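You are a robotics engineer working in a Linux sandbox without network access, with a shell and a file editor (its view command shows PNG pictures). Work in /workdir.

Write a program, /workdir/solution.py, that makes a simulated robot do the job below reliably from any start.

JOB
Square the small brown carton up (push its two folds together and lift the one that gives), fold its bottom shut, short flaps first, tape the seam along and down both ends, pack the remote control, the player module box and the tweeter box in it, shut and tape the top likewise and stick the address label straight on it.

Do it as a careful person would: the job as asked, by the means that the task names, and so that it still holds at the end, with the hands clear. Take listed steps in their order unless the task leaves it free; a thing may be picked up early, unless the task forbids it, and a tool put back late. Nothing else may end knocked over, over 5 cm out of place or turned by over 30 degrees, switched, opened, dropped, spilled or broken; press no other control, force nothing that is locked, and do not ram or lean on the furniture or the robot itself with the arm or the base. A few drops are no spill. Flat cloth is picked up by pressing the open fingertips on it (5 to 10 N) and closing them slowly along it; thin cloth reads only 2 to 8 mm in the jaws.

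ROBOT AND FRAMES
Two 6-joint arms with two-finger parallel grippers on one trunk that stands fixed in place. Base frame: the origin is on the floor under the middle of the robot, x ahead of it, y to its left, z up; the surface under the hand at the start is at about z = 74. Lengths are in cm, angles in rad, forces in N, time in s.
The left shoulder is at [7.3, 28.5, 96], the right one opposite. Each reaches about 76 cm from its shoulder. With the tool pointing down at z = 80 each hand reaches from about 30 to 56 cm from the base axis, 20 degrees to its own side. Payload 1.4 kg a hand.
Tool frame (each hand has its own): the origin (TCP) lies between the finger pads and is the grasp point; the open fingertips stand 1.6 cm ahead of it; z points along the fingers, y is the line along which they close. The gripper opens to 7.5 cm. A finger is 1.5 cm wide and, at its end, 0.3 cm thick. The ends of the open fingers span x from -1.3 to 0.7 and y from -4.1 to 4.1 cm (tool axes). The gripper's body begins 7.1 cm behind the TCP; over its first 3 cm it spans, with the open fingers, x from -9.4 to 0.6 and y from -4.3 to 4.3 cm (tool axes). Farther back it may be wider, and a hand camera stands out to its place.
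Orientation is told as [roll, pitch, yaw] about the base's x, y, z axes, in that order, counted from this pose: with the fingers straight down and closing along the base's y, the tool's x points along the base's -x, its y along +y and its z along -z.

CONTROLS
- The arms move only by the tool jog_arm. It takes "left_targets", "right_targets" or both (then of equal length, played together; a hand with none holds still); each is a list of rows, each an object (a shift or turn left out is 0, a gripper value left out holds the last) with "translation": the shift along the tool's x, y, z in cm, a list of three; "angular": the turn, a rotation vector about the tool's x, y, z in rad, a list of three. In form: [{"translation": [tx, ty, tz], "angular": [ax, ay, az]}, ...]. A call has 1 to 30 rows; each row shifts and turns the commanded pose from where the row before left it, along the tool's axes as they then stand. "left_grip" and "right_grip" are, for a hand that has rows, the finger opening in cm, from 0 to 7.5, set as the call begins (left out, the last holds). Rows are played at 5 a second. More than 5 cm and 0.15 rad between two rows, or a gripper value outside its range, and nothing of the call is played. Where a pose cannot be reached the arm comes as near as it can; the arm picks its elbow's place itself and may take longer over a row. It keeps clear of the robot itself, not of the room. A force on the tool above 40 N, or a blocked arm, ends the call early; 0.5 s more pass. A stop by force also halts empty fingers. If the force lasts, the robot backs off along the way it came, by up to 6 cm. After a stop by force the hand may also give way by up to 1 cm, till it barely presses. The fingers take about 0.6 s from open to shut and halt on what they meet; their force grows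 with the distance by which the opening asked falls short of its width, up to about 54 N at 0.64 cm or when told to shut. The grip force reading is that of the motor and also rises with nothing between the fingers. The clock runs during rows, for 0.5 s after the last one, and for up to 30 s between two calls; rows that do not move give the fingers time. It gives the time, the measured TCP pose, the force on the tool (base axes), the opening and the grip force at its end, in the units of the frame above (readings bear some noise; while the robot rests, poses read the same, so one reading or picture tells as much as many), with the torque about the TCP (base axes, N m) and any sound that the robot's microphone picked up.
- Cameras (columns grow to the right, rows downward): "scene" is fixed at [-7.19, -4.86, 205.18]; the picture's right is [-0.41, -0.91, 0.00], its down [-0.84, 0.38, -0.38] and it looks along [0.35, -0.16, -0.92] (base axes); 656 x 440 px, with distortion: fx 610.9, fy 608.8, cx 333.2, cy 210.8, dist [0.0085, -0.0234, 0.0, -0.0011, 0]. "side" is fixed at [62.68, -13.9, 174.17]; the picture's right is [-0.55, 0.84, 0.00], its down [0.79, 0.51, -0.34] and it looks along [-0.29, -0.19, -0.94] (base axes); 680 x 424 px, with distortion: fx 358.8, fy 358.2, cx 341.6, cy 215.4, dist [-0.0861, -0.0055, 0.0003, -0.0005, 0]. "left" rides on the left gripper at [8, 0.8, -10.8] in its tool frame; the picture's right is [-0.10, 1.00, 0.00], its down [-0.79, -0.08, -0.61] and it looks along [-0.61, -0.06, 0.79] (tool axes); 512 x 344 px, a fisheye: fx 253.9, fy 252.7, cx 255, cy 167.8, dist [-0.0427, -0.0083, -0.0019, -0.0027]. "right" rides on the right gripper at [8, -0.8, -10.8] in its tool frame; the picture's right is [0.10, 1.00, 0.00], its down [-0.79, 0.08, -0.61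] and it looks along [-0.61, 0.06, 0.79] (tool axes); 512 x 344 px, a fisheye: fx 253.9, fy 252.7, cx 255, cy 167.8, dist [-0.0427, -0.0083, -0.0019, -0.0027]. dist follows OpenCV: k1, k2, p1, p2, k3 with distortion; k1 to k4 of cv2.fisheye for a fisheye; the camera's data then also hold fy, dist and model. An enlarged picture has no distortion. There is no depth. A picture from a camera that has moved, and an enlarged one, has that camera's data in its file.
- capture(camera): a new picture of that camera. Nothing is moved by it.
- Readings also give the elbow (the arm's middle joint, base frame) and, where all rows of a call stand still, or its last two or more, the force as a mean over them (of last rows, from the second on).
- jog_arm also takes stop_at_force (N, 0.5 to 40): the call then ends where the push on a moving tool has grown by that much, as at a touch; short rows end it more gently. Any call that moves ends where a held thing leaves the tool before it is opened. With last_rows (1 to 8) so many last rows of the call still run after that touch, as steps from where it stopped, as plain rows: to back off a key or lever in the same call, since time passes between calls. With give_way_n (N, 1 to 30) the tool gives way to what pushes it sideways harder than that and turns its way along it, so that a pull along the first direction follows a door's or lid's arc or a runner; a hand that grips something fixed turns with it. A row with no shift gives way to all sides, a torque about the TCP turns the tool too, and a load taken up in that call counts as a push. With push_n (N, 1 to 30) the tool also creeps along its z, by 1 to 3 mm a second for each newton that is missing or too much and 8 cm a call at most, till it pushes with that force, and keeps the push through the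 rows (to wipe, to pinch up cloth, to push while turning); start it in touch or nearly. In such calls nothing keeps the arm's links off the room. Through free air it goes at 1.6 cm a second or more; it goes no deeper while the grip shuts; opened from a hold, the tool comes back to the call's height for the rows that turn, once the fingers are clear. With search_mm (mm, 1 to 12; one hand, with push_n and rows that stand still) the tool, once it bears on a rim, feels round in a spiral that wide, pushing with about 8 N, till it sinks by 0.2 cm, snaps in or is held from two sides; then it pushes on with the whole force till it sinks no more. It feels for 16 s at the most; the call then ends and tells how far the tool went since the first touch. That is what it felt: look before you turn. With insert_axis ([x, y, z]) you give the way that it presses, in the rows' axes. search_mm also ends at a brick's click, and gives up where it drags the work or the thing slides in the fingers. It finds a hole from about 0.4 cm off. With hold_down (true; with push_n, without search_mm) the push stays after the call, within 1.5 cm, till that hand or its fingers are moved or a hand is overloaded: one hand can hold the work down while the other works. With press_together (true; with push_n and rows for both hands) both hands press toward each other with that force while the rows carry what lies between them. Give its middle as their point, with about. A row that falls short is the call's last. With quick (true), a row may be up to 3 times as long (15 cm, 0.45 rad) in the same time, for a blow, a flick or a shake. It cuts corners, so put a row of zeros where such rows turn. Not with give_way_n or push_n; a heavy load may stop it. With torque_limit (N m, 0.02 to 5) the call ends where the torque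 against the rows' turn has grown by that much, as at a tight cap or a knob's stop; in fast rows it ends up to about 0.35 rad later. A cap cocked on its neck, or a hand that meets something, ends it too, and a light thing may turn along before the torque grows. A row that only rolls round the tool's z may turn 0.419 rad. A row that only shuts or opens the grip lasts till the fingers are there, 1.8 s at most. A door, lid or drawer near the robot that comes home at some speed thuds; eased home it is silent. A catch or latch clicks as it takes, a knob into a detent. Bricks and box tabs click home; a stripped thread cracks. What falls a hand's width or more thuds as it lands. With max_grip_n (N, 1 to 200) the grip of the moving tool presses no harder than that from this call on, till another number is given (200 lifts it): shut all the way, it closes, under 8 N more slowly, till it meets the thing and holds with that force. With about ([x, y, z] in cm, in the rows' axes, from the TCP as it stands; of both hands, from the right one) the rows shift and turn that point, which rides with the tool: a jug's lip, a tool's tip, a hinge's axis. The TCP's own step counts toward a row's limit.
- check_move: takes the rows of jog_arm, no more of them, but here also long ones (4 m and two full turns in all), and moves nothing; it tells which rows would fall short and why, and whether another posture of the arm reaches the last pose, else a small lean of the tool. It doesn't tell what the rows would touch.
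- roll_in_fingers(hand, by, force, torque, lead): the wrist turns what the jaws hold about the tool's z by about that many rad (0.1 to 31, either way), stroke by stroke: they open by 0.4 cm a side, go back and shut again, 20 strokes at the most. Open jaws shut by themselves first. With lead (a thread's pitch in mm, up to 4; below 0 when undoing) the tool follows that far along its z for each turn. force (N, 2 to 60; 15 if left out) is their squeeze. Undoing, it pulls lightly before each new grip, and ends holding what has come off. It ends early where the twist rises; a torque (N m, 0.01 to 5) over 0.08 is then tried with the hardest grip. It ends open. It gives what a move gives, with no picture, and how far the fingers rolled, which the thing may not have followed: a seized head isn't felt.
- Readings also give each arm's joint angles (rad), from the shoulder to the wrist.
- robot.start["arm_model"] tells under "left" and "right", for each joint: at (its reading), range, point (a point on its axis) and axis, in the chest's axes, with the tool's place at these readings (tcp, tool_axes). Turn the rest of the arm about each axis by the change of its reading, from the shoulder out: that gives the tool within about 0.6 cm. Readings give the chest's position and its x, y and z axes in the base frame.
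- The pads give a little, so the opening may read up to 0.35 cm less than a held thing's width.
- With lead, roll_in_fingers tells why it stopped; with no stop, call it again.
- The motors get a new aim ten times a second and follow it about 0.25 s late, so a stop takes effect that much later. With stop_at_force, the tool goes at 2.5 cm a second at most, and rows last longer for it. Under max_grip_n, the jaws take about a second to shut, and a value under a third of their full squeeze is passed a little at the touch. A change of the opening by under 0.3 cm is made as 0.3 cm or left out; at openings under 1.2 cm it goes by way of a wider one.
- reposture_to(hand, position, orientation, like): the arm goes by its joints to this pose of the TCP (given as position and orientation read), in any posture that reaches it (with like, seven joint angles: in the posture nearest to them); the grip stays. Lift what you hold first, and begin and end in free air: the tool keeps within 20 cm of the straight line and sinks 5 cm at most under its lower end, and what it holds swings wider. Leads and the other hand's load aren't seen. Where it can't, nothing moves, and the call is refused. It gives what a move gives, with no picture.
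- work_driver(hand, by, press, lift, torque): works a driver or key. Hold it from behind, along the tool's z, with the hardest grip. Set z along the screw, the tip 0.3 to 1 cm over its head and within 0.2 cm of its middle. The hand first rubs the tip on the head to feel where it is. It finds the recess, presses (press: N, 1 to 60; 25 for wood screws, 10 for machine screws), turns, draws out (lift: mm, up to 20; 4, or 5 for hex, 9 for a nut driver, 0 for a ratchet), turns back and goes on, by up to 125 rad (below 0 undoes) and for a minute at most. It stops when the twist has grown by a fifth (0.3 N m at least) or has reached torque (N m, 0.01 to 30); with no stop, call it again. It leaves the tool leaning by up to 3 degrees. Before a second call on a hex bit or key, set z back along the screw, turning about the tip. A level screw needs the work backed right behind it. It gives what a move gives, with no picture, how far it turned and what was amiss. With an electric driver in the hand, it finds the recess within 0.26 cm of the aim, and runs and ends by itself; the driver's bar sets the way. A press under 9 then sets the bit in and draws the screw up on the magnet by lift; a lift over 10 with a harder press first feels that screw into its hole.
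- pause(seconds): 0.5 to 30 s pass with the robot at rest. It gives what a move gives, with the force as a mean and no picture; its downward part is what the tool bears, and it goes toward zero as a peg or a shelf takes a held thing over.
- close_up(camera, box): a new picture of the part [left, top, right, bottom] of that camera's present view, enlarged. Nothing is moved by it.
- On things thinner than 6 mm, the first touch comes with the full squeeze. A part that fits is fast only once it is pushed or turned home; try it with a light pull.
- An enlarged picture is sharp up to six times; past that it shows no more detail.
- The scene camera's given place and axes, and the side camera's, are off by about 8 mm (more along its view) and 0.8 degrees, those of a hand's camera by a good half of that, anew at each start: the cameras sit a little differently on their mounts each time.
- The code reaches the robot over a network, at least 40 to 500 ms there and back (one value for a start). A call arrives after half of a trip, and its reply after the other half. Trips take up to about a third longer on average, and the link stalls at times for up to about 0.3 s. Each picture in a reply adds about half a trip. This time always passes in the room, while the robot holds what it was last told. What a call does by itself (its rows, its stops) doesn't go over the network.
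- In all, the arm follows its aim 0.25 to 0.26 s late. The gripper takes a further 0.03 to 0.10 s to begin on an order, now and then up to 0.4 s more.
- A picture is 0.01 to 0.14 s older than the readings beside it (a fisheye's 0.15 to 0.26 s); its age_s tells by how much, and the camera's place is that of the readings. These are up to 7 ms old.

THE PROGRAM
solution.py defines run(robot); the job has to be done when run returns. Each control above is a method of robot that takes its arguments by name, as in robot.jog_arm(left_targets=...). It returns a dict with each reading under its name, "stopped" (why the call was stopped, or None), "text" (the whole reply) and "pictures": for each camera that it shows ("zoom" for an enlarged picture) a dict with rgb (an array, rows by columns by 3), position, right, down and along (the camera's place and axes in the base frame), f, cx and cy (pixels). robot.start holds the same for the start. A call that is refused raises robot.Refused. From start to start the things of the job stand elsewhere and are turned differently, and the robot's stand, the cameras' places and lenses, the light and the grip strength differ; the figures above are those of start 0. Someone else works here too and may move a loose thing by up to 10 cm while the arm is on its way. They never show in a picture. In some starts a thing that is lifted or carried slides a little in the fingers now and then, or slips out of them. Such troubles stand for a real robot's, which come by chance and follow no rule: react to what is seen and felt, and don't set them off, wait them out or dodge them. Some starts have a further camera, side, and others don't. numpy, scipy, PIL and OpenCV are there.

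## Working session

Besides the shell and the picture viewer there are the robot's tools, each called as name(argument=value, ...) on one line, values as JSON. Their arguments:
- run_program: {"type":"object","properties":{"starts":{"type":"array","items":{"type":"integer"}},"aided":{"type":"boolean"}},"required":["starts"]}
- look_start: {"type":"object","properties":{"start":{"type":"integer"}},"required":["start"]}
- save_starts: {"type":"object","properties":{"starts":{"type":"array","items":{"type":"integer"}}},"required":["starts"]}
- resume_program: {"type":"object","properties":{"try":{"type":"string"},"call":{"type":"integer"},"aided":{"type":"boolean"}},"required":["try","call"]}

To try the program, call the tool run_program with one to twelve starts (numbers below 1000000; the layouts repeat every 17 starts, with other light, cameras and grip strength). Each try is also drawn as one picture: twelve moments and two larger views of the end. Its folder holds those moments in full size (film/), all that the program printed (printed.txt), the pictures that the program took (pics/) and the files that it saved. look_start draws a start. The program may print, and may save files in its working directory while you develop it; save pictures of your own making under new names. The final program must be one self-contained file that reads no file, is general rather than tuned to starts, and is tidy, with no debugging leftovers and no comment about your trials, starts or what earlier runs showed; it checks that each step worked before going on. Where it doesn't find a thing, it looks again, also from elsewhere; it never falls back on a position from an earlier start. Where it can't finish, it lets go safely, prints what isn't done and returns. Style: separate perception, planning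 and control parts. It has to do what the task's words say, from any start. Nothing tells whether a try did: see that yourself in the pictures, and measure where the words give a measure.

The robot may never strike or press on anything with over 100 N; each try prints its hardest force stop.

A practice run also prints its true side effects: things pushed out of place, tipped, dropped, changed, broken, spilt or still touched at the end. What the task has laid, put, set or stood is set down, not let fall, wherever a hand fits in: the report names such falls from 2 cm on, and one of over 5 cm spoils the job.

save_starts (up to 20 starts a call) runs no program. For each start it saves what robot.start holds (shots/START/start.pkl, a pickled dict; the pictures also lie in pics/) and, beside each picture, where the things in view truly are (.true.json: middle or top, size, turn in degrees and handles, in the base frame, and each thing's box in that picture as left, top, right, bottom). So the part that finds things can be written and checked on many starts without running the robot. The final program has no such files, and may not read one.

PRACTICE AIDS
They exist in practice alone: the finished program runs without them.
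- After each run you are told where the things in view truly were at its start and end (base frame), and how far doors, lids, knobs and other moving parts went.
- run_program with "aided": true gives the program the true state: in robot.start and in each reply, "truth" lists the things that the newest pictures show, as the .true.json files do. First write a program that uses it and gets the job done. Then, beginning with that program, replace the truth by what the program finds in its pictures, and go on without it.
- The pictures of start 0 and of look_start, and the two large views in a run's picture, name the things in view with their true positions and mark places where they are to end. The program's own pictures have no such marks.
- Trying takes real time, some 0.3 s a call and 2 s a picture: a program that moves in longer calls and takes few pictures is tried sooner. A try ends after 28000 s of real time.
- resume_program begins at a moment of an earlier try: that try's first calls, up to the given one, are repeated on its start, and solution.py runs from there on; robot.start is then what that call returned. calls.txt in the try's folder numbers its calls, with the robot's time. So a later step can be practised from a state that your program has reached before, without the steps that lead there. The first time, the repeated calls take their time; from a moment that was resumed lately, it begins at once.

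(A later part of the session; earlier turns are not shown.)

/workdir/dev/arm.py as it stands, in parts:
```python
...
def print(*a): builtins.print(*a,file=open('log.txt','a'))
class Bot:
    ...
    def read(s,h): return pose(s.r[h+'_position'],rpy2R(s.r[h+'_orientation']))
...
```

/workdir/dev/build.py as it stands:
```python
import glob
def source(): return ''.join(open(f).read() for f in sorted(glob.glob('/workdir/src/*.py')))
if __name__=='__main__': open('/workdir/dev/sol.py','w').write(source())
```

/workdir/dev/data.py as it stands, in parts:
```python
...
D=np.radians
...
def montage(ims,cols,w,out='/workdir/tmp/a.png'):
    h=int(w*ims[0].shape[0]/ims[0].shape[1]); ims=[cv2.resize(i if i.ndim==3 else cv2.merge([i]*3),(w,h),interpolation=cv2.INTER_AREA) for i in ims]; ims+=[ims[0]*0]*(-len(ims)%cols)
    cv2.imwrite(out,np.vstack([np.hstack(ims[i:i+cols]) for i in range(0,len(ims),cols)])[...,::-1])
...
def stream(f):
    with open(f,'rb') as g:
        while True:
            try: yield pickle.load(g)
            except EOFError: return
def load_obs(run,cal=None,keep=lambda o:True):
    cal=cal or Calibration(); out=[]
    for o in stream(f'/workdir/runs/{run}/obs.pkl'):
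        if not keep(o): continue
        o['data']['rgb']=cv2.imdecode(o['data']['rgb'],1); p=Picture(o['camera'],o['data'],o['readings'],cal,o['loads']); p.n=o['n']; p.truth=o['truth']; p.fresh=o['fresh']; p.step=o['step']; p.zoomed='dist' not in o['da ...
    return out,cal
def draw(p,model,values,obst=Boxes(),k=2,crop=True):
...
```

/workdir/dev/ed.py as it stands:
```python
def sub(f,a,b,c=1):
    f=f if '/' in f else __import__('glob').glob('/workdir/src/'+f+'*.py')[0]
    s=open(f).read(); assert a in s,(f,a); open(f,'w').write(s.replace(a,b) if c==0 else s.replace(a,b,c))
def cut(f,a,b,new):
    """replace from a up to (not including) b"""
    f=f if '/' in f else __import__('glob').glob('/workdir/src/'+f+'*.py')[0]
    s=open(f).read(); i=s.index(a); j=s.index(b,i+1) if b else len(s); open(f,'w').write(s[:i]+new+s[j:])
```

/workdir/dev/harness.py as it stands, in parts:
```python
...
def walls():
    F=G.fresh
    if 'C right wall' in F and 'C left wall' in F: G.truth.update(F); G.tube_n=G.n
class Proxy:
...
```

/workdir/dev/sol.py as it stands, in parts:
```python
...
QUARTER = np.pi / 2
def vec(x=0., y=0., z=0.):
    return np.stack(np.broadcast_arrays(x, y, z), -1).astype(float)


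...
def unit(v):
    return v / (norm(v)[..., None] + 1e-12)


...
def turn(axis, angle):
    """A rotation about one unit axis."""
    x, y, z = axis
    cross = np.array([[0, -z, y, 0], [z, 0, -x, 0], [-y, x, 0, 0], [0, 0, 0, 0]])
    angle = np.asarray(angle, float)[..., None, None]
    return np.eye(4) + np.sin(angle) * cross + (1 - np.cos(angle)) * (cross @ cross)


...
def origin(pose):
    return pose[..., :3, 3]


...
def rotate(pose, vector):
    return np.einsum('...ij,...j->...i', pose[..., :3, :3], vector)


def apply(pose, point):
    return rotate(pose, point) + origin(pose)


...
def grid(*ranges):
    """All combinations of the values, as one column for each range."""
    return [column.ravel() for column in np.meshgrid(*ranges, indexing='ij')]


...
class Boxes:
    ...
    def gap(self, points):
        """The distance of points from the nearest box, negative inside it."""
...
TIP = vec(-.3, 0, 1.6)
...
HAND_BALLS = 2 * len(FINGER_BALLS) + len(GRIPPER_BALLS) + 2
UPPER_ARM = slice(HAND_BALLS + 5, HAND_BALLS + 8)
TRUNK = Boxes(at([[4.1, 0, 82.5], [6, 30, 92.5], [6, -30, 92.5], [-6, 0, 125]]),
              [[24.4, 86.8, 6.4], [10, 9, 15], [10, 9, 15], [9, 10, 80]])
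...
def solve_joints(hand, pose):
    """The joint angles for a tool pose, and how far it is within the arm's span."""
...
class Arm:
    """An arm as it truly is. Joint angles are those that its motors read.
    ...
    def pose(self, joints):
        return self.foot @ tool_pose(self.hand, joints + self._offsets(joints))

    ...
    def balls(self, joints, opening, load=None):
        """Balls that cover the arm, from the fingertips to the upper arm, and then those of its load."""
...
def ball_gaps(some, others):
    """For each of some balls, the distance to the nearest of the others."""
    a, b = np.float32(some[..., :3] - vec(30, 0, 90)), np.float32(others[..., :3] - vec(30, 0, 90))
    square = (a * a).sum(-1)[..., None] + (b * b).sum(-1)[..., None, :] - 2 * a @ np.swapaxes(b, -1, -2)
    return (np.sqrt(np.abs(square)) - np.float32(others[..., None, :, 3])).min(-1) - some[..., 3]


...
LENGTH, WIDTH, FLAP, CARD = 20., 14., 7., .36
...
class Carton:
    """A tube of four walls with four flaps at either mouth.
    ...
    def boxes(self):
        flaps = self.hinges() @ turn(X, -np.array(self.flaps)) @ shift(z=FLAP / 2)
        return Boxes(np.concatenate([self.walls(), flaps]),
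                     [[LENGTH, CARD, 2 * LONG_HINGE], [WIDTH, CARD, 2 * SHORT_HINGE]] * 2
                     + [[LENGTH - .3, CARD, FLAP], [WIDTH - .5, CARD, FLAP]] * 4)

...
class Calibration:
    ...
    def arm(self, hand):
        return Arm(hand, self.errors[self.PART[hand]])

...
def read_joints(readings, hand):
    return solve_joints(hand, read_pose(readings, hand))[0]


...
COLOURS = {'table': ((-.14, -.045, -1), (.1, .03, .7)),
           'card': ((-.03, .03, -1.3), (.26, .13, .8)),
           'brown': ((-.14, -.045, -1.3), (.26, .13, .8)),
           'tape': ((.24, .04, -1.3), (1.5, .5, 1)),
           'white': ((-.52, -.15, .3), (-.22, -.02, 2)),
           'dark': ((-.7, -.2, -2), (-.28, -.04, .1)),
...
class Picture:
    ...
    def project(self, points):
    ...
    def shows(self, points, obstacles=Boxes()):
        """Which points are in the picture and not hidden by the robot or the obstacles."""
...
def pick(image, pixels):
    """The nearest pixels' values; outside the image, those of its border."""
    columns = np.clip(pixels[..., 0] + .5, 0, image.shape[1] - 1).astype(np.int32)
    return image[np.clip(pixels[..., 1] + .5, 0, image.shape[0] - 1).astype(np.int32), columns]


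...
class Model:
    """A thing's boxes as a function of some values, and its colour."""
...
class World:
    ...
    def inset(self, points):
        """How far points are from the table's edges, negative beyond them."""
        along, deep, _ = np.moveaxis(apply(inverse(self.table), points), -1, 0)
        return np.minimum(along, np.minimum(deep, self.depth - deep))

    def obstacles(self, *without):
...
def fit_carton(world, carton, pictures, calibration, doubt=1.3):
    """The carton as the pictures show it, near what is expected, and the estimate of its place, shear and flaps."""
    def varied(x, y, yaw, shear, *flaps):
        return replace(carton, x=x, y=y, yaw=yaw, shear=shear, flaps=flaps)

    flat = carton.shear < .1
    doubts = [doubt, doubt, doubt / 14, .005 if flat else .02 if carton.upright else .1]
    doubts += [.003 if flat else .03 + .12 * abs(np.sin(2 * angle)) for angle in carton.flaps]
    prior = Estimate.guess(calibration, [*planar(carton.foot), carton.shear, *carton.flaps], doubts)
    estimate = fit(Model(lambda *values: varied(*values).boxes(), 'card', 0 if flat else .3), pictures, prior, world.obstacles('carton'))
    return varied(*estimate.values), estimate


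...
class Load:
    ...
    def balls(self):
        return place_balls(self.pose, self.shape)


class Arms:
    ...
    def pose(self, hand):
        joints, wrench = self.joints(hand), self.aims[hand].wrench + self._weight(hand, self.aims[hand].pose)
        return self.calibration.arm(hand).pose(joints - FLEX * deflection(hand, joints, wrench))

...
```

```bash
cd /workdir && cat > dev/hist.py <<'E'
"""hist.py run from to : poses of calls in the carton's frame"""
import sys; sys.path.insert(0,'/workdir/dev')
from data import *
np.set_printoptions(precision=1)
run,a,b=sys.argv[1],int(sys.argv[2]),int(sys.argv[3])
f=[x for x in glob.glob(f'/workdir/runs/{run}/state_*.pkl')]; w=pickle.load(open(max(f,key=os.path.getmtime),'rb'))[1]
for n,step,cmd,aims,r,loads,hs in stream(f'/workdir/runs/{run}/hist.pkl'):
    if a<=n<=b:
        for h in hs:
            A=w.calibration.arm(h); q=read_joints(r,h); P=A.pose(q); qc=solve_joints(h,cmd[h])[0]
            B=Arm(h,np.r_[np.zeros(6),-1,np.zeros(5)]).balls(qc,r[h+'_grip_width']); g=TRUNK.gap(B[:,:3])-B[:,3]; g[UPPER_ARM]=99; g2=ball_gaps(B[:HAND_BALLS],B[UPPER_ARM])
            print(n,h[0],getattr(aims[h],'name',''),'tip',apply(P,TIP),'z',P[:3,2],'y',P[:3,1],'qc',qc,'w',r[h+'_grip_width'],'F',np.array(r[h+'_ft_force']),f'trunk {g.min():.1f}@{g.argmin()} arm {g2.min():.1f}')
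E
python3 dev/hist.py 049_start0 143 145; python3 dev/hist.py 049_start4 127 129;  python3 dev/hist.py 049_start2 51 57 | grep ' r ';  python3 dev/hist.py 049_start2 72 76 | grep ' r '; ls runs/049_start0/film
```

```text
143 l pinch tip [39.9 -6.3 82.1] z [ 0.3 -0.9 -0.3] y [ 0.7  0.4 -0.5] qc [-0.6  0.7  2.2 -0.8  0.7 -0.4] w 0.0 F [-0.6  7.8 -0.3] trunk 12.1@30 arm 14.7
143 r pinch tip [ 35.6 -26.4  81.4] z [ 0.7  0.6 -0.4] y [-0.4  0.8  0.3] qc [-0.4  0.3  3.  -1.1 -1.1 -0.2] w 0.0 F [-1.8 -7.2  2. ] trunk 2.2@32 arm 2.1
144 l swing tip [33.8 -8.2 90.7] z [-0.4 -0.8 -0.5] y [-0.4  0.6 -0.7] qc [-0.5  0.8  1.4  0.8  1.1 -0.9] w 0.0 F [-5.   1.8 -0.1] trunk 15.8@37 arm 17.3
144 r swing tip [ 32.6 -25.7  91. ] z [-0.1  0.8 -0.6] y [0.2 0.6 0.7] qc [-0.3  0.5  1.8  1.3 -0.8 -0.3] w 0.0 F [-6.3  2.3 -1.1] trunk 12.3@30 arm 7.4
145 l lower tip [40.  -9.3 87. ] z [-0.4 -0.8 -0.5] y [-0.4  0.6 -0.7] qc [-0.5  1.2  0.8  1.1  1.1 -0.7] w 0.0 F [-9.4  1.7  1.7] trunk 15.8@37 arm 18.2
145 r lower tip [ 39.2 -26.3  86.7] z [-0.1  0.7 -0.7] y [0.2 0.7 0.7] qc [-0.3  0.8  1.5  1.3 -0.8 -0.3] w 0.0 F [-4.4  1.2 -0.2] trunk 16.4@37 arm 11.0
127 l pinch tip [36.2 -4.8 81.5] z [ 0.7 -0.6 -0.4] y [ 0.5  0.8 -0.3] qc [-1.   0.5  2.4 -1.1 -0.1 -0.3] w 0.0 F [ 2.7  6.7 -5.1] trunk 4.7@30 arm 11.3
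127 r pinch tip [ 34.8 -25.8  81.7] z [ 0.7  0.6 -0.3] y [-0.4  0.7  0.6] qc [-0.4  0.6  2.9 -1.2 -1.2  0.1] w 0.0 F [-0.4 -5.3 -1.7] trunk 1.1@30 arm 3.0
128 l swing tip [ 29.6 -11.5  89.7] z [-0.3 -0.5 -0.8] y [-0.2  0.8 -0.5] qc [-0.8  0.7  1.3  0.8  0.7 -0.9] w 0.0 F [-4.2  8.3 -0.7] trunk 14.0@0 arm 20.5
128 r swing tip [ 29.5 -32.5  89.7] z [-0.   0.7 -0.7] y [0.4 0.7 0.6] qc [-0.5  0.5  1.8  1.4 -0.7 -0.3] w 0.0 F [-2.6 -5.1 -0.6] trunk 10.7@30 arm 5.5
129 l lower tip [ 36.7 -11.8  86.5] z [-0.3 -0.6 -0.8] y [-0.2  0.8 -0.5] qc [-0.7  1.1  0.9  1.   0.7 -0.8] w 0.0 F [-8.  12.9  0.6] trunk 15.3@37 arm 20.3
129 r lower tip [ 35.9 -32.7  86. ] z [-0.   0.7 -0.7] y [0.4 0.7 0.6] qc [-0.4  0.7  1.6  1.3 -0.7 -0.2] w 0.0 F [-3.6 -4.1  1.5] trunk 16.1@37 arm 9.3
51 r  tip [ 30.3 -27.8  78.5] z [ 0.4  0.4 -0.8] y [0.5 0.6 0.6] qc [-0.4  0.2  2.6  0.1 -0.6  0.4] w 0.99 F [-1.4  0.9  2. ] trunk 2.5@30 arm 8.5
56 r lower tip [ 30.4 -27.4  75.5] z [ 0.4  0.4 -0.8] y [0.5 0.6 0.6] qc [-0.3  0.4  2.7 -0.1 -0.5  0.4] w 0.99 F [-1.4 -0.9  2.6] trunk -0.0@30 arm 7.8
57 r pinch tip [ 30.  -21.9  80.5] z [ 0.4  0.6 -0.7] y [0.5 0.5 0.7] qc [-0.2  0.3  2.7 -0.1 -0.7  0.5] w 0.99 F [ 0.3 -1.  -1.4] trunk 1.9@30 arm 7.4
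72 r lower tip [ 30.6 -27.4  74.9] z [ 0.4  0.4 -0.8] y [0.5 0.6 0.6] qc [-0.3  0.4  2.7 -0.1 -0.5  0.4] w 0.99 F [-0.9 -1.2  2.4] trunk -0.0@30 arm 7.8
73 r pinch tip [ 30.4 -25.3  75.4] z [ 0.4  0.5 -0.8] y [0.5 0.6 0.6] qc [-0.2  0.3  2.7 -0.1 -0.7  0.5] w 0.99 F [-0.8  0.5  2.6] trunk 1.9@30 arm 7.4
74 r squeeze tip [ 30.4 -25.3  75.4] z [ 0.4  0.5 -0.8] y [0.5 0.6 0.6] qc [-0.2  0.3  2.7 -0.  -0.8  0.6] w 0.99 F [ 0.4 -0.5 -0.2] trunk 2.5@30 arm 7.1
75 r squeeze tip [ 30.4 -25.2  75.4] z [ 0.4  0.5 -0.8] y [0.5 0.6 0.6] qc [-0.2  0.3  2.7 -0.  -0.9  0.6] w 0.99 F [ 0.8 -1.9 -0.1] trunk 3.3@30 arm 7.0
76 r squeeze tip [ 30.4 -25.3  75.4] z [ 0.4  0.5 -0.8] y [0.5 0.6 0.6] qc [-0.2  0.3  2.7 -0.  -0.9  0.6] w 0.99 F [ 0.8 -0.6  0.3] trunk 3.8@30 arm 6.9
00_0s.png
01_24s.png
02_35s.png
03_57s.png
04_67s.png
05_87s.png
06_99s.png
07_122s.png
08_136s.png
09_160s.png
10_182s.png
11_192s.png
```

```bash
cd /workdir
cat > dev/showfit.py <<'E'
"""showfit.py run call [index]: overlay of a recorded carton fit"""
import sys; sys.path.insert(0,'/workdir/dev')
from data import *
run,n=sys.argv[1],int(sys.argv[2]); k=int(sys.argv[3]) if len(sys.argv)>3 else 0
_,step,ns,c0,doubt,world,cal,c,sup,o=[f for f in stream(f'/workdir/runs/{run}/fits.pkl') if f[0]==n][k]
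ps,_=load_obs(run,cal,lambda o:o['n'] in ns)
c,e=fit_carton(world,c0,ps,cal,doubt); print(e.support,e.edges,np.r_[c.x,c.y,np.degrees([c.yaw,c.shear,*c.flaps])].round(1))
m=Model(lambda:c.boxes(),'card',.3)
montage([draw(p,m,(),world.obstacles('carton')) for p in ps],2,560)
E
python3 dev/showfit.py 049_start0 137; cat src/c1_pictures.py
```

```text
0.5308639854452043 326 [  37.8  -16.1 -100.7   86.5   -0.8    4.2   -0.6    2.7   -0.3    1.6    0.1    2.4]


# =============================================================================
# Perception: cameras and their calibration
# =============================================================================

class Calibration:
    """What has been learnt of the errors of the joint readings and of the cameras' places.

    An arm's own errors are followed by the shift and turn of its camera; a fixed camera has only those.
    """
    ARM_DOUBT = [.007, .006, .007, .07, .04, .045, .4, .3, .3, .25, .004, .004, .32, .32, .32, .006, .006, .006]
    CAMERA_DOUBT = [.8, .8, 1.1, .012, .012, .012]
    DOUBT = np.array(2 * ARM_DOUBT + 2 * CAMERA_DOUBT)
    PART = {LEFT: slice(0, 18), RIGHT: slice(18, 36), 'scene': slice(36, 42), 'side': slice(42, 48)}
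    LENS = vec(8, 0, -10.8)

    def __init__(self, errors=None):
        self.errors = np.zeros(len(self.DOUBT)) if errors is None else errors
        self.certainty = np.diag(self.DOUBT ** -2)
        self.table_colours = {}

    def arm(self, hand):
        return Arm(hand, self.errors[self.PART[hand]])

    def camera_pose(self, picture):
        errors = self.errors[self.PART[picture.camera]]
        if picture.camera not in HANDS:
            return at(origin(picture.given)) @ twist(errors) @ attitude(picture.given)
        tool = self.arm(picture.camera).pose(picture.joints[picture.camera])
        return tool @ at(self.LENS) @ twist(errors[-6:]) @ at(-self.LENS) @ picture.given


def read_pose(readings, hand):
    pose = at(readings[hand + '_position'])
    pose[:3, :3] = Rotation.from_euler('xyz', readings[hand + '_orientation']).as_matrix()
    return pose @ posture()


def read_joints(readings, hand):
    return solve_joints(hand, read_pose(readings, hand))[0]


def log_colours(rgb):
    """The warmth, yellowness and lightness of each pixel, as logarithms."""
    red, green, blue = cv2.split(np.log(cv2.GaussianBlur(np.float32(rgb), (0, 0), .8) + 4))
    return cv2.merge([red - blue, green - .7 * blue - .3 * red, (red + green + blue) / 3])


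def table_colour(colours):
    """The table is the commonest brown, or the paler of two, since card is a step warmer and yellower."""
    counts = np.histogram2d(*colours[::3, :2].T, (span(.2, .8, .01), span(0, .25, .01)))[0]
    counts = ndimage.gaussian_filter(counts, (2.5, 1))
    warmth, yellowness = peak(counts[:-10, :-6] + .9 * counts[10:, 6:])
    alike = np.all(np.abs(colours[:, :2] - [.205 + warmth / 100, .005 + yellowness / 100]) < [.06, .025], 1)
    return np.median(colours[alike], 0) if alike.any() else np.float32([.43, .09, 4.6])


def peak(values):
    return np.unravel_index(np.argmax(values), values.shape)


# The least and the greatest warmth, yellowness and lightness, counted from the table's.
COLOURS = {'table': ((-.14, -.045, -1), (.1, .03, .7)),
           'card': ((-.03, .03, -1.3), (.26, .13, .8)),
           'brown': ((-.14, -.045, -1.3), (.26, .13, .8)),
           'tape': ((.24, .04, -1.3), (1.5, .5, 1)),
           'white': ((-.52, -.15, .3), (-.22, -.02, 2)),
           'dark': ((-.7, -.2, -2), (-.28, -.04, .1)),
           'grey': ((-.58, -.18, -1), (-.25, -.04, .45)),
           'green': ((-.9, .08, -1.5), (-.15, .9, .8)),
           'blue': ((-2.5, -.7, -1.5), (-.85, -.15, .5)),
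           'red': ((.03, -.7, -1.2), (1.8, -.14, .8))}


def likeness(colours, kind):
    """From 0 to 1: how well colours fit a kind."""
    low, high = np.float32(COLOURS[kind])
    return np.clip((np.minimum(colours - low, high - colours) / np.float32([.08, .03, .2])).min(-1) + .5, 0, 1)


class Picture:
    """A picture with its camera, and with the state that the arms were in."""

    def __init__(self, camera, data, readings, calibration, loads=None):
        self.camera = camera
        self.rgb = data['rgb']
        self.focal = np.array([data['f'], data.get('fy', data['f'])])
        self.centre = np.array([data['cx'], data['cy']])
        self.fisheye = data.get('model') == 'fisheye'
        self.distortion = np.array(data.get('dist', np.zeros(5)))
        self.joints = {hand: read_joints(readings, hand) for hand in HANDS}
        self.openings = {hand: readings[hand + '_grip_width'] for hand in HANDS}
        self.loads = dict(loads or {})
        self.given = at(data['position'])
        self.given[:3, :3] = Rotation.from_matrix(np.transpose([data['right'], data['down'], data['along']])).as_matrix()
        if camera in HANDS:
            self.given = inverse(read_pose(readings, camera)) @ self.given
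        self.valid = self._lit_area()
        self.place(calibration)
        self.colours = log_colours(self.rgb)
        if camera not in calibration.table_colours:
            calibration.table_colours[camera] = table_colour(self.colours[self.valid > 0])
        self.colours -= calibration.table_colours[camera]

    def place(self, calibration, shake=np.zeros(6)):
        self.pose = calibration.camera_pose(self) @ twist(shake)
        balls = np.concatenate([calibration.arm(hand).balls(self.joints[hand], self.openings[hand], self.loads.get(hand))
                                + [0, 0, 0, .3 if hand == self.camera else .9] for hand in HANDS])
        self.balls = balls[norm(balls[:, :3] - origin(self.pose)) > balls[:, 3] + 2]

    def _lit_area(self):
        """The pixels that are not in the black rim of a fisheye."""
        valid = np.zeros(self.rgb.shape[:2], np.uint8)
        lit = cv2.blur(self.rgb.max(2), (5, 5)) > (16 if self.fisheye else -1)
        if lit.any():
            cv2.fillConvexPoly(valid, cv2.convexHull(cv2.findNonZero(lit.astype(np.uint8))), 1)
        return cv2.erode(valid, np.ones((11, 11)), borderValue=0)

    def project(self, points):
        x, y, z = np.moveaxis((points - origin(self.pose)) @ self.pose[:3, :3], -1, 0)
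        k = self.distortion
        if self.fisheye:
            radius = np.sqrt(x * x + y * y) + 1e-9
            angle = np.arctan2(radius, z)
            square = np.minimum(angle * angle, 2)
            scale = angle * (1 + square * (k[0] + square * (k[1] + square * (k[2] + square * k[3])))) / radius
            plane = x * scale, y * scale
        else:
            x, y = x / np.maximum(z, 1e-3), y / np.maximum(z, 1e-3)
            square = np.minimum(x * x + y * y, 2.5)
            scale = 1 + square * (k[0] + square * (k[1] + square * k[4])) + np.clip(2 * (k[2] * y + k[3] * x), -.1, .1)
            plane = x * scale + k[3] * square, y * scale + k[2] * square
        return np.stack(plane, -1) * self.focal + self.centre

    def shows(self, points, obstacles=Boxes()):
        """Which points are in the picture and not hidden by the robot or the obstacles."""
        shown = pick(self.valid, self.project(points)) > 0
        eye, points = origin(self.pose), points[shown]
        centres, radii = np.float32(self.balls[:, :3] - eye), np.float32(self.balls[:, 3])
        along = np.float32(unit(points - eye)) @ centres.T
        behind_arm = (along > np.sqrt(norm(centres) ** 2 - radii ** 2)) & (along < np.float32(norm(points - eye))[:, None])
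        shown[shown] = ~behind_arm.any(1) & ~(obstacles + TRUNK).hide(eye, points)
        return shown


def pick(image, pixels):
    """The nearest pixels' values; outside the image, those of its border."""
    columns = np.clip(pixels[..., 0] + .5, 0, image.shape[1] - 1).astype(np.int32)
    return image[np.clip(pixels[..., 1] + .5, 0, image.shape[0] - 1).astype(np.int32), columns]
```

View /workdir/tmp/a.png

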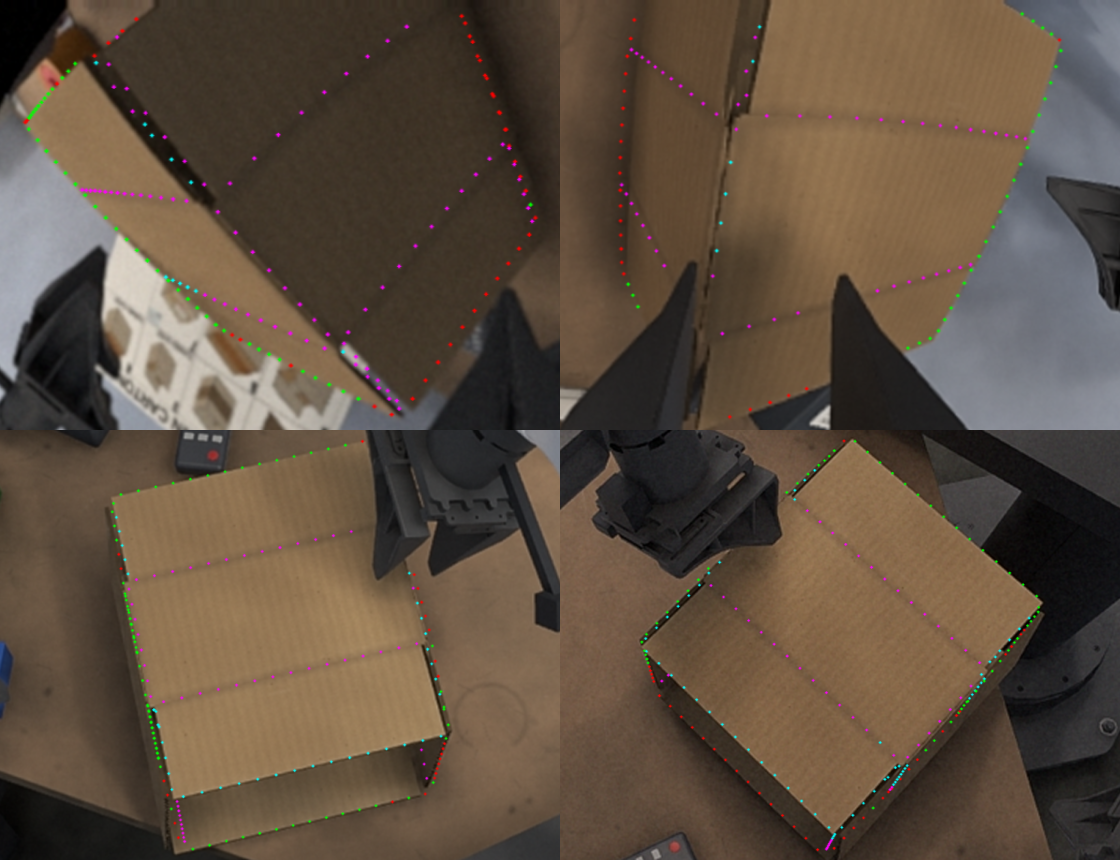

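```bash
cd /workdir && cat >> dev/data.py <<'E'
def true_carton(T,yaw=-QUARTER):
    """the Carton that the truth describes (needs both end walls)"""
    c=lambda k:np.array(T['C '+k]['centre']); sh=D(T['C right wall']['now'])
    z=unit(np.array(T['C right wall']['axis'])); d=c('right wall')-c('left wall'); d=unit(d-z*(d@z))
    x=rotate(turn(z,np.arctan2(CARD*np.cos(sh),20+CARD*np.sin(sh))),d); m=(c('right wall')+c('left wall'))/2
    names=[f'{w} {e}' for e in('top','bottom') for w in('front','right','back','left')]
    up=abs(z[2])>.7; want=vec(np.cos(yaw),np.sin(yaw),0)
    if x@want<0: x=-x; names=[names[i] for i in(2,3,0,1,6,7,4,5)]
    if (z[2] if up else np.cross(z,x)[2])<0: z=-z; sh=np.pi-sh; names=[names[i] for i in(6,5,4,7,2,1,0,3)]
    return Carton(m[0],m[1],np.arctan2(x[1],x[0]),up,sh,tuple(D(T.get(f'C {n} flap',{}).get('now',0)) for n in names))
E
cat > tmp/c1.py <<'E'
import sys; sys.path.insert(0,'dev')
from data import *
import matplotlib; matplotlib.use('Agg'); import matplotlib.pyplot as plt
fig,ax=plt.subplots(2,4,figsize=(13,6))
for run in sys.argv[1:]:
  for n,step,ns,c0,doubt,world,cal,c,sup,o in stream(f'runs/{run}/fits.pkl'):
    if step=='survey' or step=='room': continue
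    ps,_=load_obs(run,cal,lambda o:o['n'] in ns)
    T=ps[-1].truth
    if 'C right wall' not in T: continue
    t=true_carton(T)
    if t.shear<.3: continue
    B=t.boxes(); rng=np.random.default_rng(0)
    for p in ps:
        eye=origin(p.pose); q=apply(B.poses[:,None],(rng.random((12,8,3))-.5)*.7*B.sizes[:,None]*[1,0,1]).reshape(-1,3); q+=.9*unit(eye-q)
        tb=apply(t.foot,(rng.random((100,3))-.5)*[50,45,0]); tb=tb[(world.inset(tb)>2)&((world.obstacles('carton')+B).gap(tb)>1)]+.05*Z
        k=['left','right','scene','side'].index(p.camera)
        for pts,col in((tb,'k'),(q,'r')):
            pts=pts[p.shows(pts,world.obstacles('carton')+B)]; v=pick(p.colours,p.project(pts))
            for j in(0,1): ax[j,k].plot(v[:,2],v[:,j],col+'.',ms=1.5)
for k in range(4): ax[0,k].axis([-1.8,.8,-.5,.4]); ax[1,k].axis([-1.8,.8,-.12,.17]); ax[0,k].grid(); ax[1,k].grid()
plt.tight_layout(); plt.savefig('tmp/a.png',dpi=80)
E
python3 tmp/c1.py 049_start0 049_start4 2>&1 | tail -3
```

```text
    import matplotlib; matplotlib.use('Agg'); import matplotlib.pyplot as plt
    ^^^^^^^^^^^^^^^^^
ModuleNotFoundError: No module named 'matplotlib'
```

View /workdir/tmp/a.png

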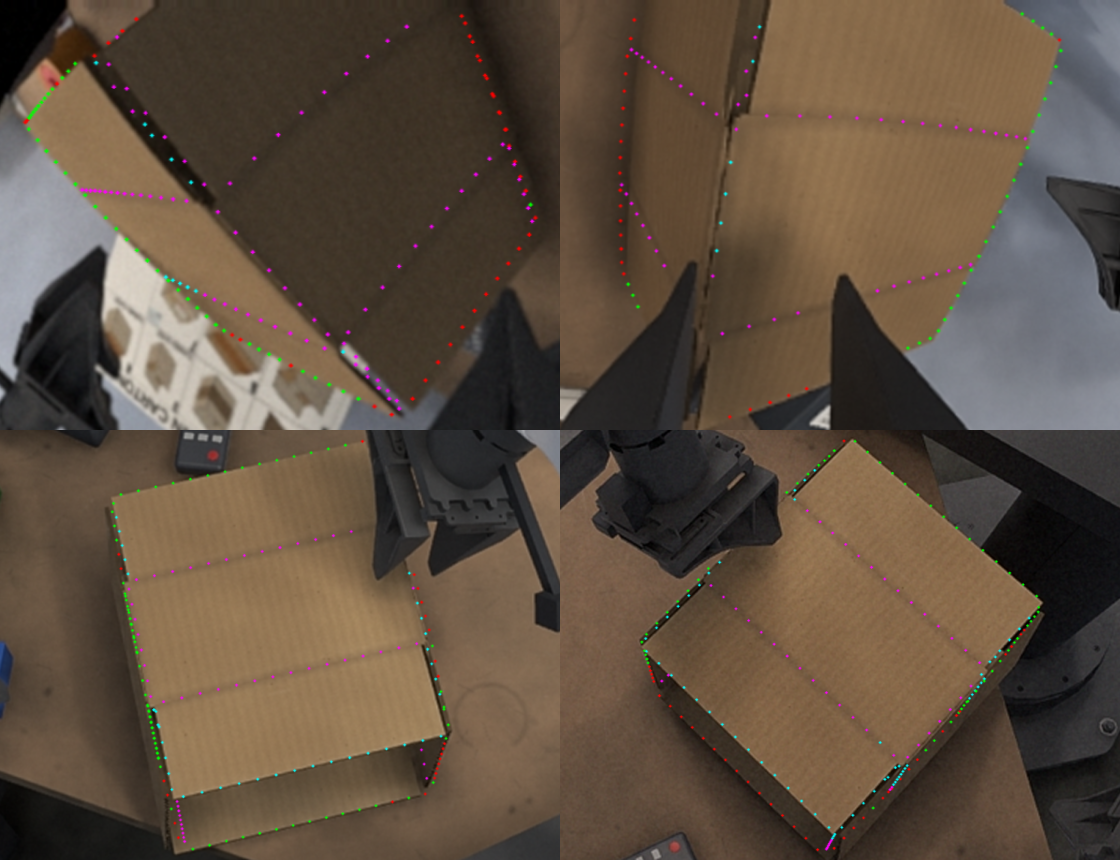

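```bash
cd /workdir && python3 - <<'E'
s=open('tmp/c1.py').read()
s=s.replace("import matplotlib; matplotlib.use('Agg'); import matplotlib.pyplot as plt\n","").replace("fig,ax=plt.subplots(2,4,figsize=(13,6))","S={}")
s=s.replace("            for j in(0,1): ax[j,k].plot(v[:,2],v[:,j],col+'.',ms=1.5)","            S.setdefault((run[-2:],p.camera,col),[]).extend(v)")
s=s[:s.index("for k in range(4): ax")]+'''
for key,v in sorted(S.items()):
    v=np.array(v); out=[]
    for lo,hi in((-2,-.9),(-.9,-.6),(-.6,-.3),(-.3,0),(0,1)):
        u=v[(v[:,2]>lo)&(v[:,2]<hi)]
        out.append('%4d %3d..%3d %3d..%3d'%(len(u),*(np.percentile(u[:,:2],[10,90],axis=0).T.ravel()*100).round()) if len(u)>5 else ' '*22)
    print(key[0],key[1][:2],key[2],'|'.join(out))
'''
open('tmp/c1.py','w').write(s)
E
python3 tmp/c1.py 049_start0 049_start4 2>&1 | tail -18
```

```text
t0 le k                       |  13  -5..  2  -2..  0|  39  -5..  2  -2..  2| 106  -4..  3  -2..  1|                      
t0 le r    9   6.. 11   3..  7|  36   0..  8   2..  5| 140  -1..  7   2..  5|  38   3.. 12   3..  7| 173   9.. 13   5..  7
t0 ri k                       |   8  -7..  0  -3..  1|  43  -4..  0  -1..  1| 214  -2..  2  -1..  1| 116  -2..  2  -1..  1
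t0 ri r                       |  29  17.. 28   6.. 10|  36  21.. 25   7..  9|  63   7.. 13   4..  6| 263   8.. 11   5..  6
t0 sc k                       |  18  -5.. -3  -4.. -1| 228  -1..  2  -1..  1| 145   0..  4   0..  1|                      
t0 sc r                       |  16   0..  8   2..  5| 166   3..  7   3..  5| 293  10.. 13   5..  7| 132  10.. 12   6..  7
t0 si k                       |                      |  31  -4..  5  -3..  2| 218  -2..  4  -2..  1|  92  -1..  4  -1..  1
t0 si r                       |                      |  70   3.. 11   3..  6|  78   3.. 11   2..  7| 422  11.. 14   5..  8
t4 le k                       |                      |  25  -6..  0  -2..  0| 105  -2..  3  -1..  1|  48   0..  3   0..  1
t4 le r   13   1.. 23   2..  9| 113   3.. 10   2..  4|  91   0..  7   2..  4|                      | 253   7.. 12   6..  7
t4 ri k                       |                      |  27  -5.. -1  -2..  0|  35  -3..  0  -1..  0| 263  -1..  3   0..  1
t4 ri r                       |   8  18.. 21   7..  8|  18  11.. 21   5..  8| 102  11.. 15   4..  6| 226   8.. 10   6..  7
t4 sc k                       |  18  -2..  6  -2..  3|  46  -3..  5  -2..  2| 232  -1..  6  -1..  2| 206   1..  5   0..  2
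t4 sc r                       |  58   3.. 11   1..  5| 187   1..  7   1..  5|                      | 408  11.. 15   7..  9
t4 si k   24  -6..  0  -4.. -1|   8 -41..  5 -11..  1|  60  -2..  5  -1..  1| 258   0..  4  -1..  1|  53   2..  4   0..  1
t4 si r                       |                      |   8  17.. 19   7..  8|  10  12.. 15   5..  7| 380  11.. 14   6..  8
```

```bash
cd /workdir && cat > dev/evalfit.py <<'E'
"""evalfit.py runs: refit recorded carton views from perturbed truth"""
import sys; sys.path.insert(0,'/workdir/dev')
from data import *
import sol
np.set_printoptions(precision=2)
def cases(runs,steps=None):
  for run in runs:
    seen=set()
    for n,step,ns,c0,doubt,world,cal,c,sup,o in stream(f'/workdir/runs/{run}/fits.pkl'):
        if n in seen or step=='survey' or (steps and step not in steps): continue
        seen.add(n); ps,_=load_obs(run,cal,lambda o:o['n'] in ns)
        ok=[p for p in ps if 'C right wall' in p.fresh and 'C left wall' in p.fresh]
        if not ok: continue
        t=true_carton(ok[-1].truth,c0.yaw)
        if t.shear>.3: yield run,n,step,ps,t,world,cal
def main(runs,verbose=True,reps=3,steps=None):
    E=[]; rng=np.random.default_rng(1); t0=time.time()
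    for run,n,step,ps,t,world,cal in cases(runs,steps):
        es=[]
        for k in range(reps):
            g=replace(t,x=t.x+rng.normal()*1.2,y=t.y+rng.normal()*1.2,yaw=t.yaw+rng.normal()*.07,shear=t.shear+rng.normal()*(.03 if t.upright else .1),flaps=tuple(0. if abs(f)<.05 else f+rng.normal()*.1*abs(np.sin(2*f)) for f in t.flaps))
            c,e=sol.fit_carton(world,g,ps,cal,1.5)
            es.append([np.hypot(c.x-t.x,c.y-t.y),np.degrees(abs(c.yaw-t.yaw)),np.degrees(abs(c.shear-t.shear)),np.degrees(np.abs(np.subtract(c.flaps,t.flaps))[:4].max()),e.support])
        E+=es
        if verbose: print(run,n,step,''.join(p.camera[:2] for p in ps),f'sh{np.degrees(t.shear):.0f}',np.median(es,0),'max',np.max(es,0)[:3])
    E=np.array(E); print('median',np.median(E,0),'p90',np.percentile(E[:,:4],90,0),'max',E[:,:4].max(0),'minsup %.2f'%E[:,4].min(),len(E),'%.2fs'%((time.time()-t0)/len(E)))
if __name__=='__main__': main([a for a in sys.argv[1:] if a[0]!='-'],'-v' in sys.argv)
E
python3 dev/evalfit.py 049_start0 049_start4
python3 - <<'E'
import sys; sys.path.insert(0,'dev')
from ed import *
sub('c1','''    low, high = np.float32(COLOURS[kind])
''','''    low, high = np.float32(COLOURS[kind])
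    if kind == 'card':
        colours = colours - SHADE * np.minimum(colours[..., 2:], 0)
''')
sub('c1','''(1.8, -.14, .8))}
''','''(1.8, -.14, .8))}
# How much colder card looks the deeper it is in the shade.
SHADE = np.float32([.08, .035, 0])
''')
E
python3 dev/build.py; python3 dev/evalfit.py 049_start0 049_start4; sed -i 's/.003 if flat else .03 + .12/.003 if flat else .015 + .12/' src/c5_things.py;  python3 dev/build.py; python3 dev/evalfit.py -v 049_start0 049_start4
```

```text
median [0.13 0.25 0.2  1.07 0.59] p90 [0.46 0.39 4.11 1.74] max [ 1.39  0.55 10.65  2.59] minsup 0.46 51 0.33s
median [0.11 0.25 0.16 1.17 0.67] p90 [0.18 0.44 1.59 1.72] max [0.38 0.52 3.68 2.32] minsup 0.53 51 0.32s
049_start0 109 square leriscsi sh27 [0.07 0.41 0.12 0.82 0.67] max [0.08 0.44 0.28]
049_start0 114 square leriscsi sh27 [0.03 0.47 0.35 0.74 0.66] max [0.06 0.48 0.37]
049_start0 123 square leriscsi sh78 [0.11 0.27 0.06 0.69 0.59] max [0.14 0.39 0.17]
049_start0 128 square leriscsi sh78 [0.08 0.22 0.23 0.57 0.58] max [0.09 0.24 0.28]
049_start0 137 square leriscsi sh84 [0.05 0.27 1.96 1.04 0.57] max [0.06 0.31 1.99]
049_start0 142 roll leriscsi sh84 [0.3  0.16 2.94 0.52 0.54] max [0.42 0.37 3.66]
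049_start0 150 roll leriscsi sh56 [0.03 0.07 0.51 0.58 0.63] max [0.06 0.07 0.53]
049_start0 155 roll leriscsi sh56 [0.07 0.16 0.11 0.76 0.59] max [0.08 0.2  0.4 ]
049_start4 79 square leriscsi sh27 [0.13 0.37 0.08 0.58 0.74] max [0.14 0.37 0.09]
049_start4 84 square leriscsi sh27 [0.12 0.27 0.2  0.53 0.75] max [0.15 0.3  0.24]
049_start4 93 square leriscsi sh78 [0.12 0.08 0.13 0.48 0.71] max [0.13 0.1  0.14]
049_start4 98 square leriscsi sh78 [0.12 0.04 0.18 0.3  0.72] max [0.15 0.04 0.25]
049_start4 107 square leriscsi sh84 [0.17 0.16 0.1  1.1  0.69] max [0.2  0.19 0.13]
049_start4 112 square leriscsi sh84 [0.11 0.13 0.16 0.98 0.68] max [0.15 0.13 0.16]
049_start4 121 square leriscsi sh87 [0.15 0.28 0.25 1.13 0.69] max [0.15 0.29 0.27]
049_start4 126 roll leriscsi sh87 [0.17 0.17 0.05 1.24 0.63] max [0.17 0.24 0.09]
049_start4 134 roll leriscsi sh94 [0.13 0.29 0.19 0.71 0.73] max [0.19 0.32 0.19]
median [0.11 0.24 0.18 0.71 0.67] p90 [0.17 0.4  1.58 1.12] max [0.42 0.48 3.66 1.25] minsup 0.54 51 0.31s
```

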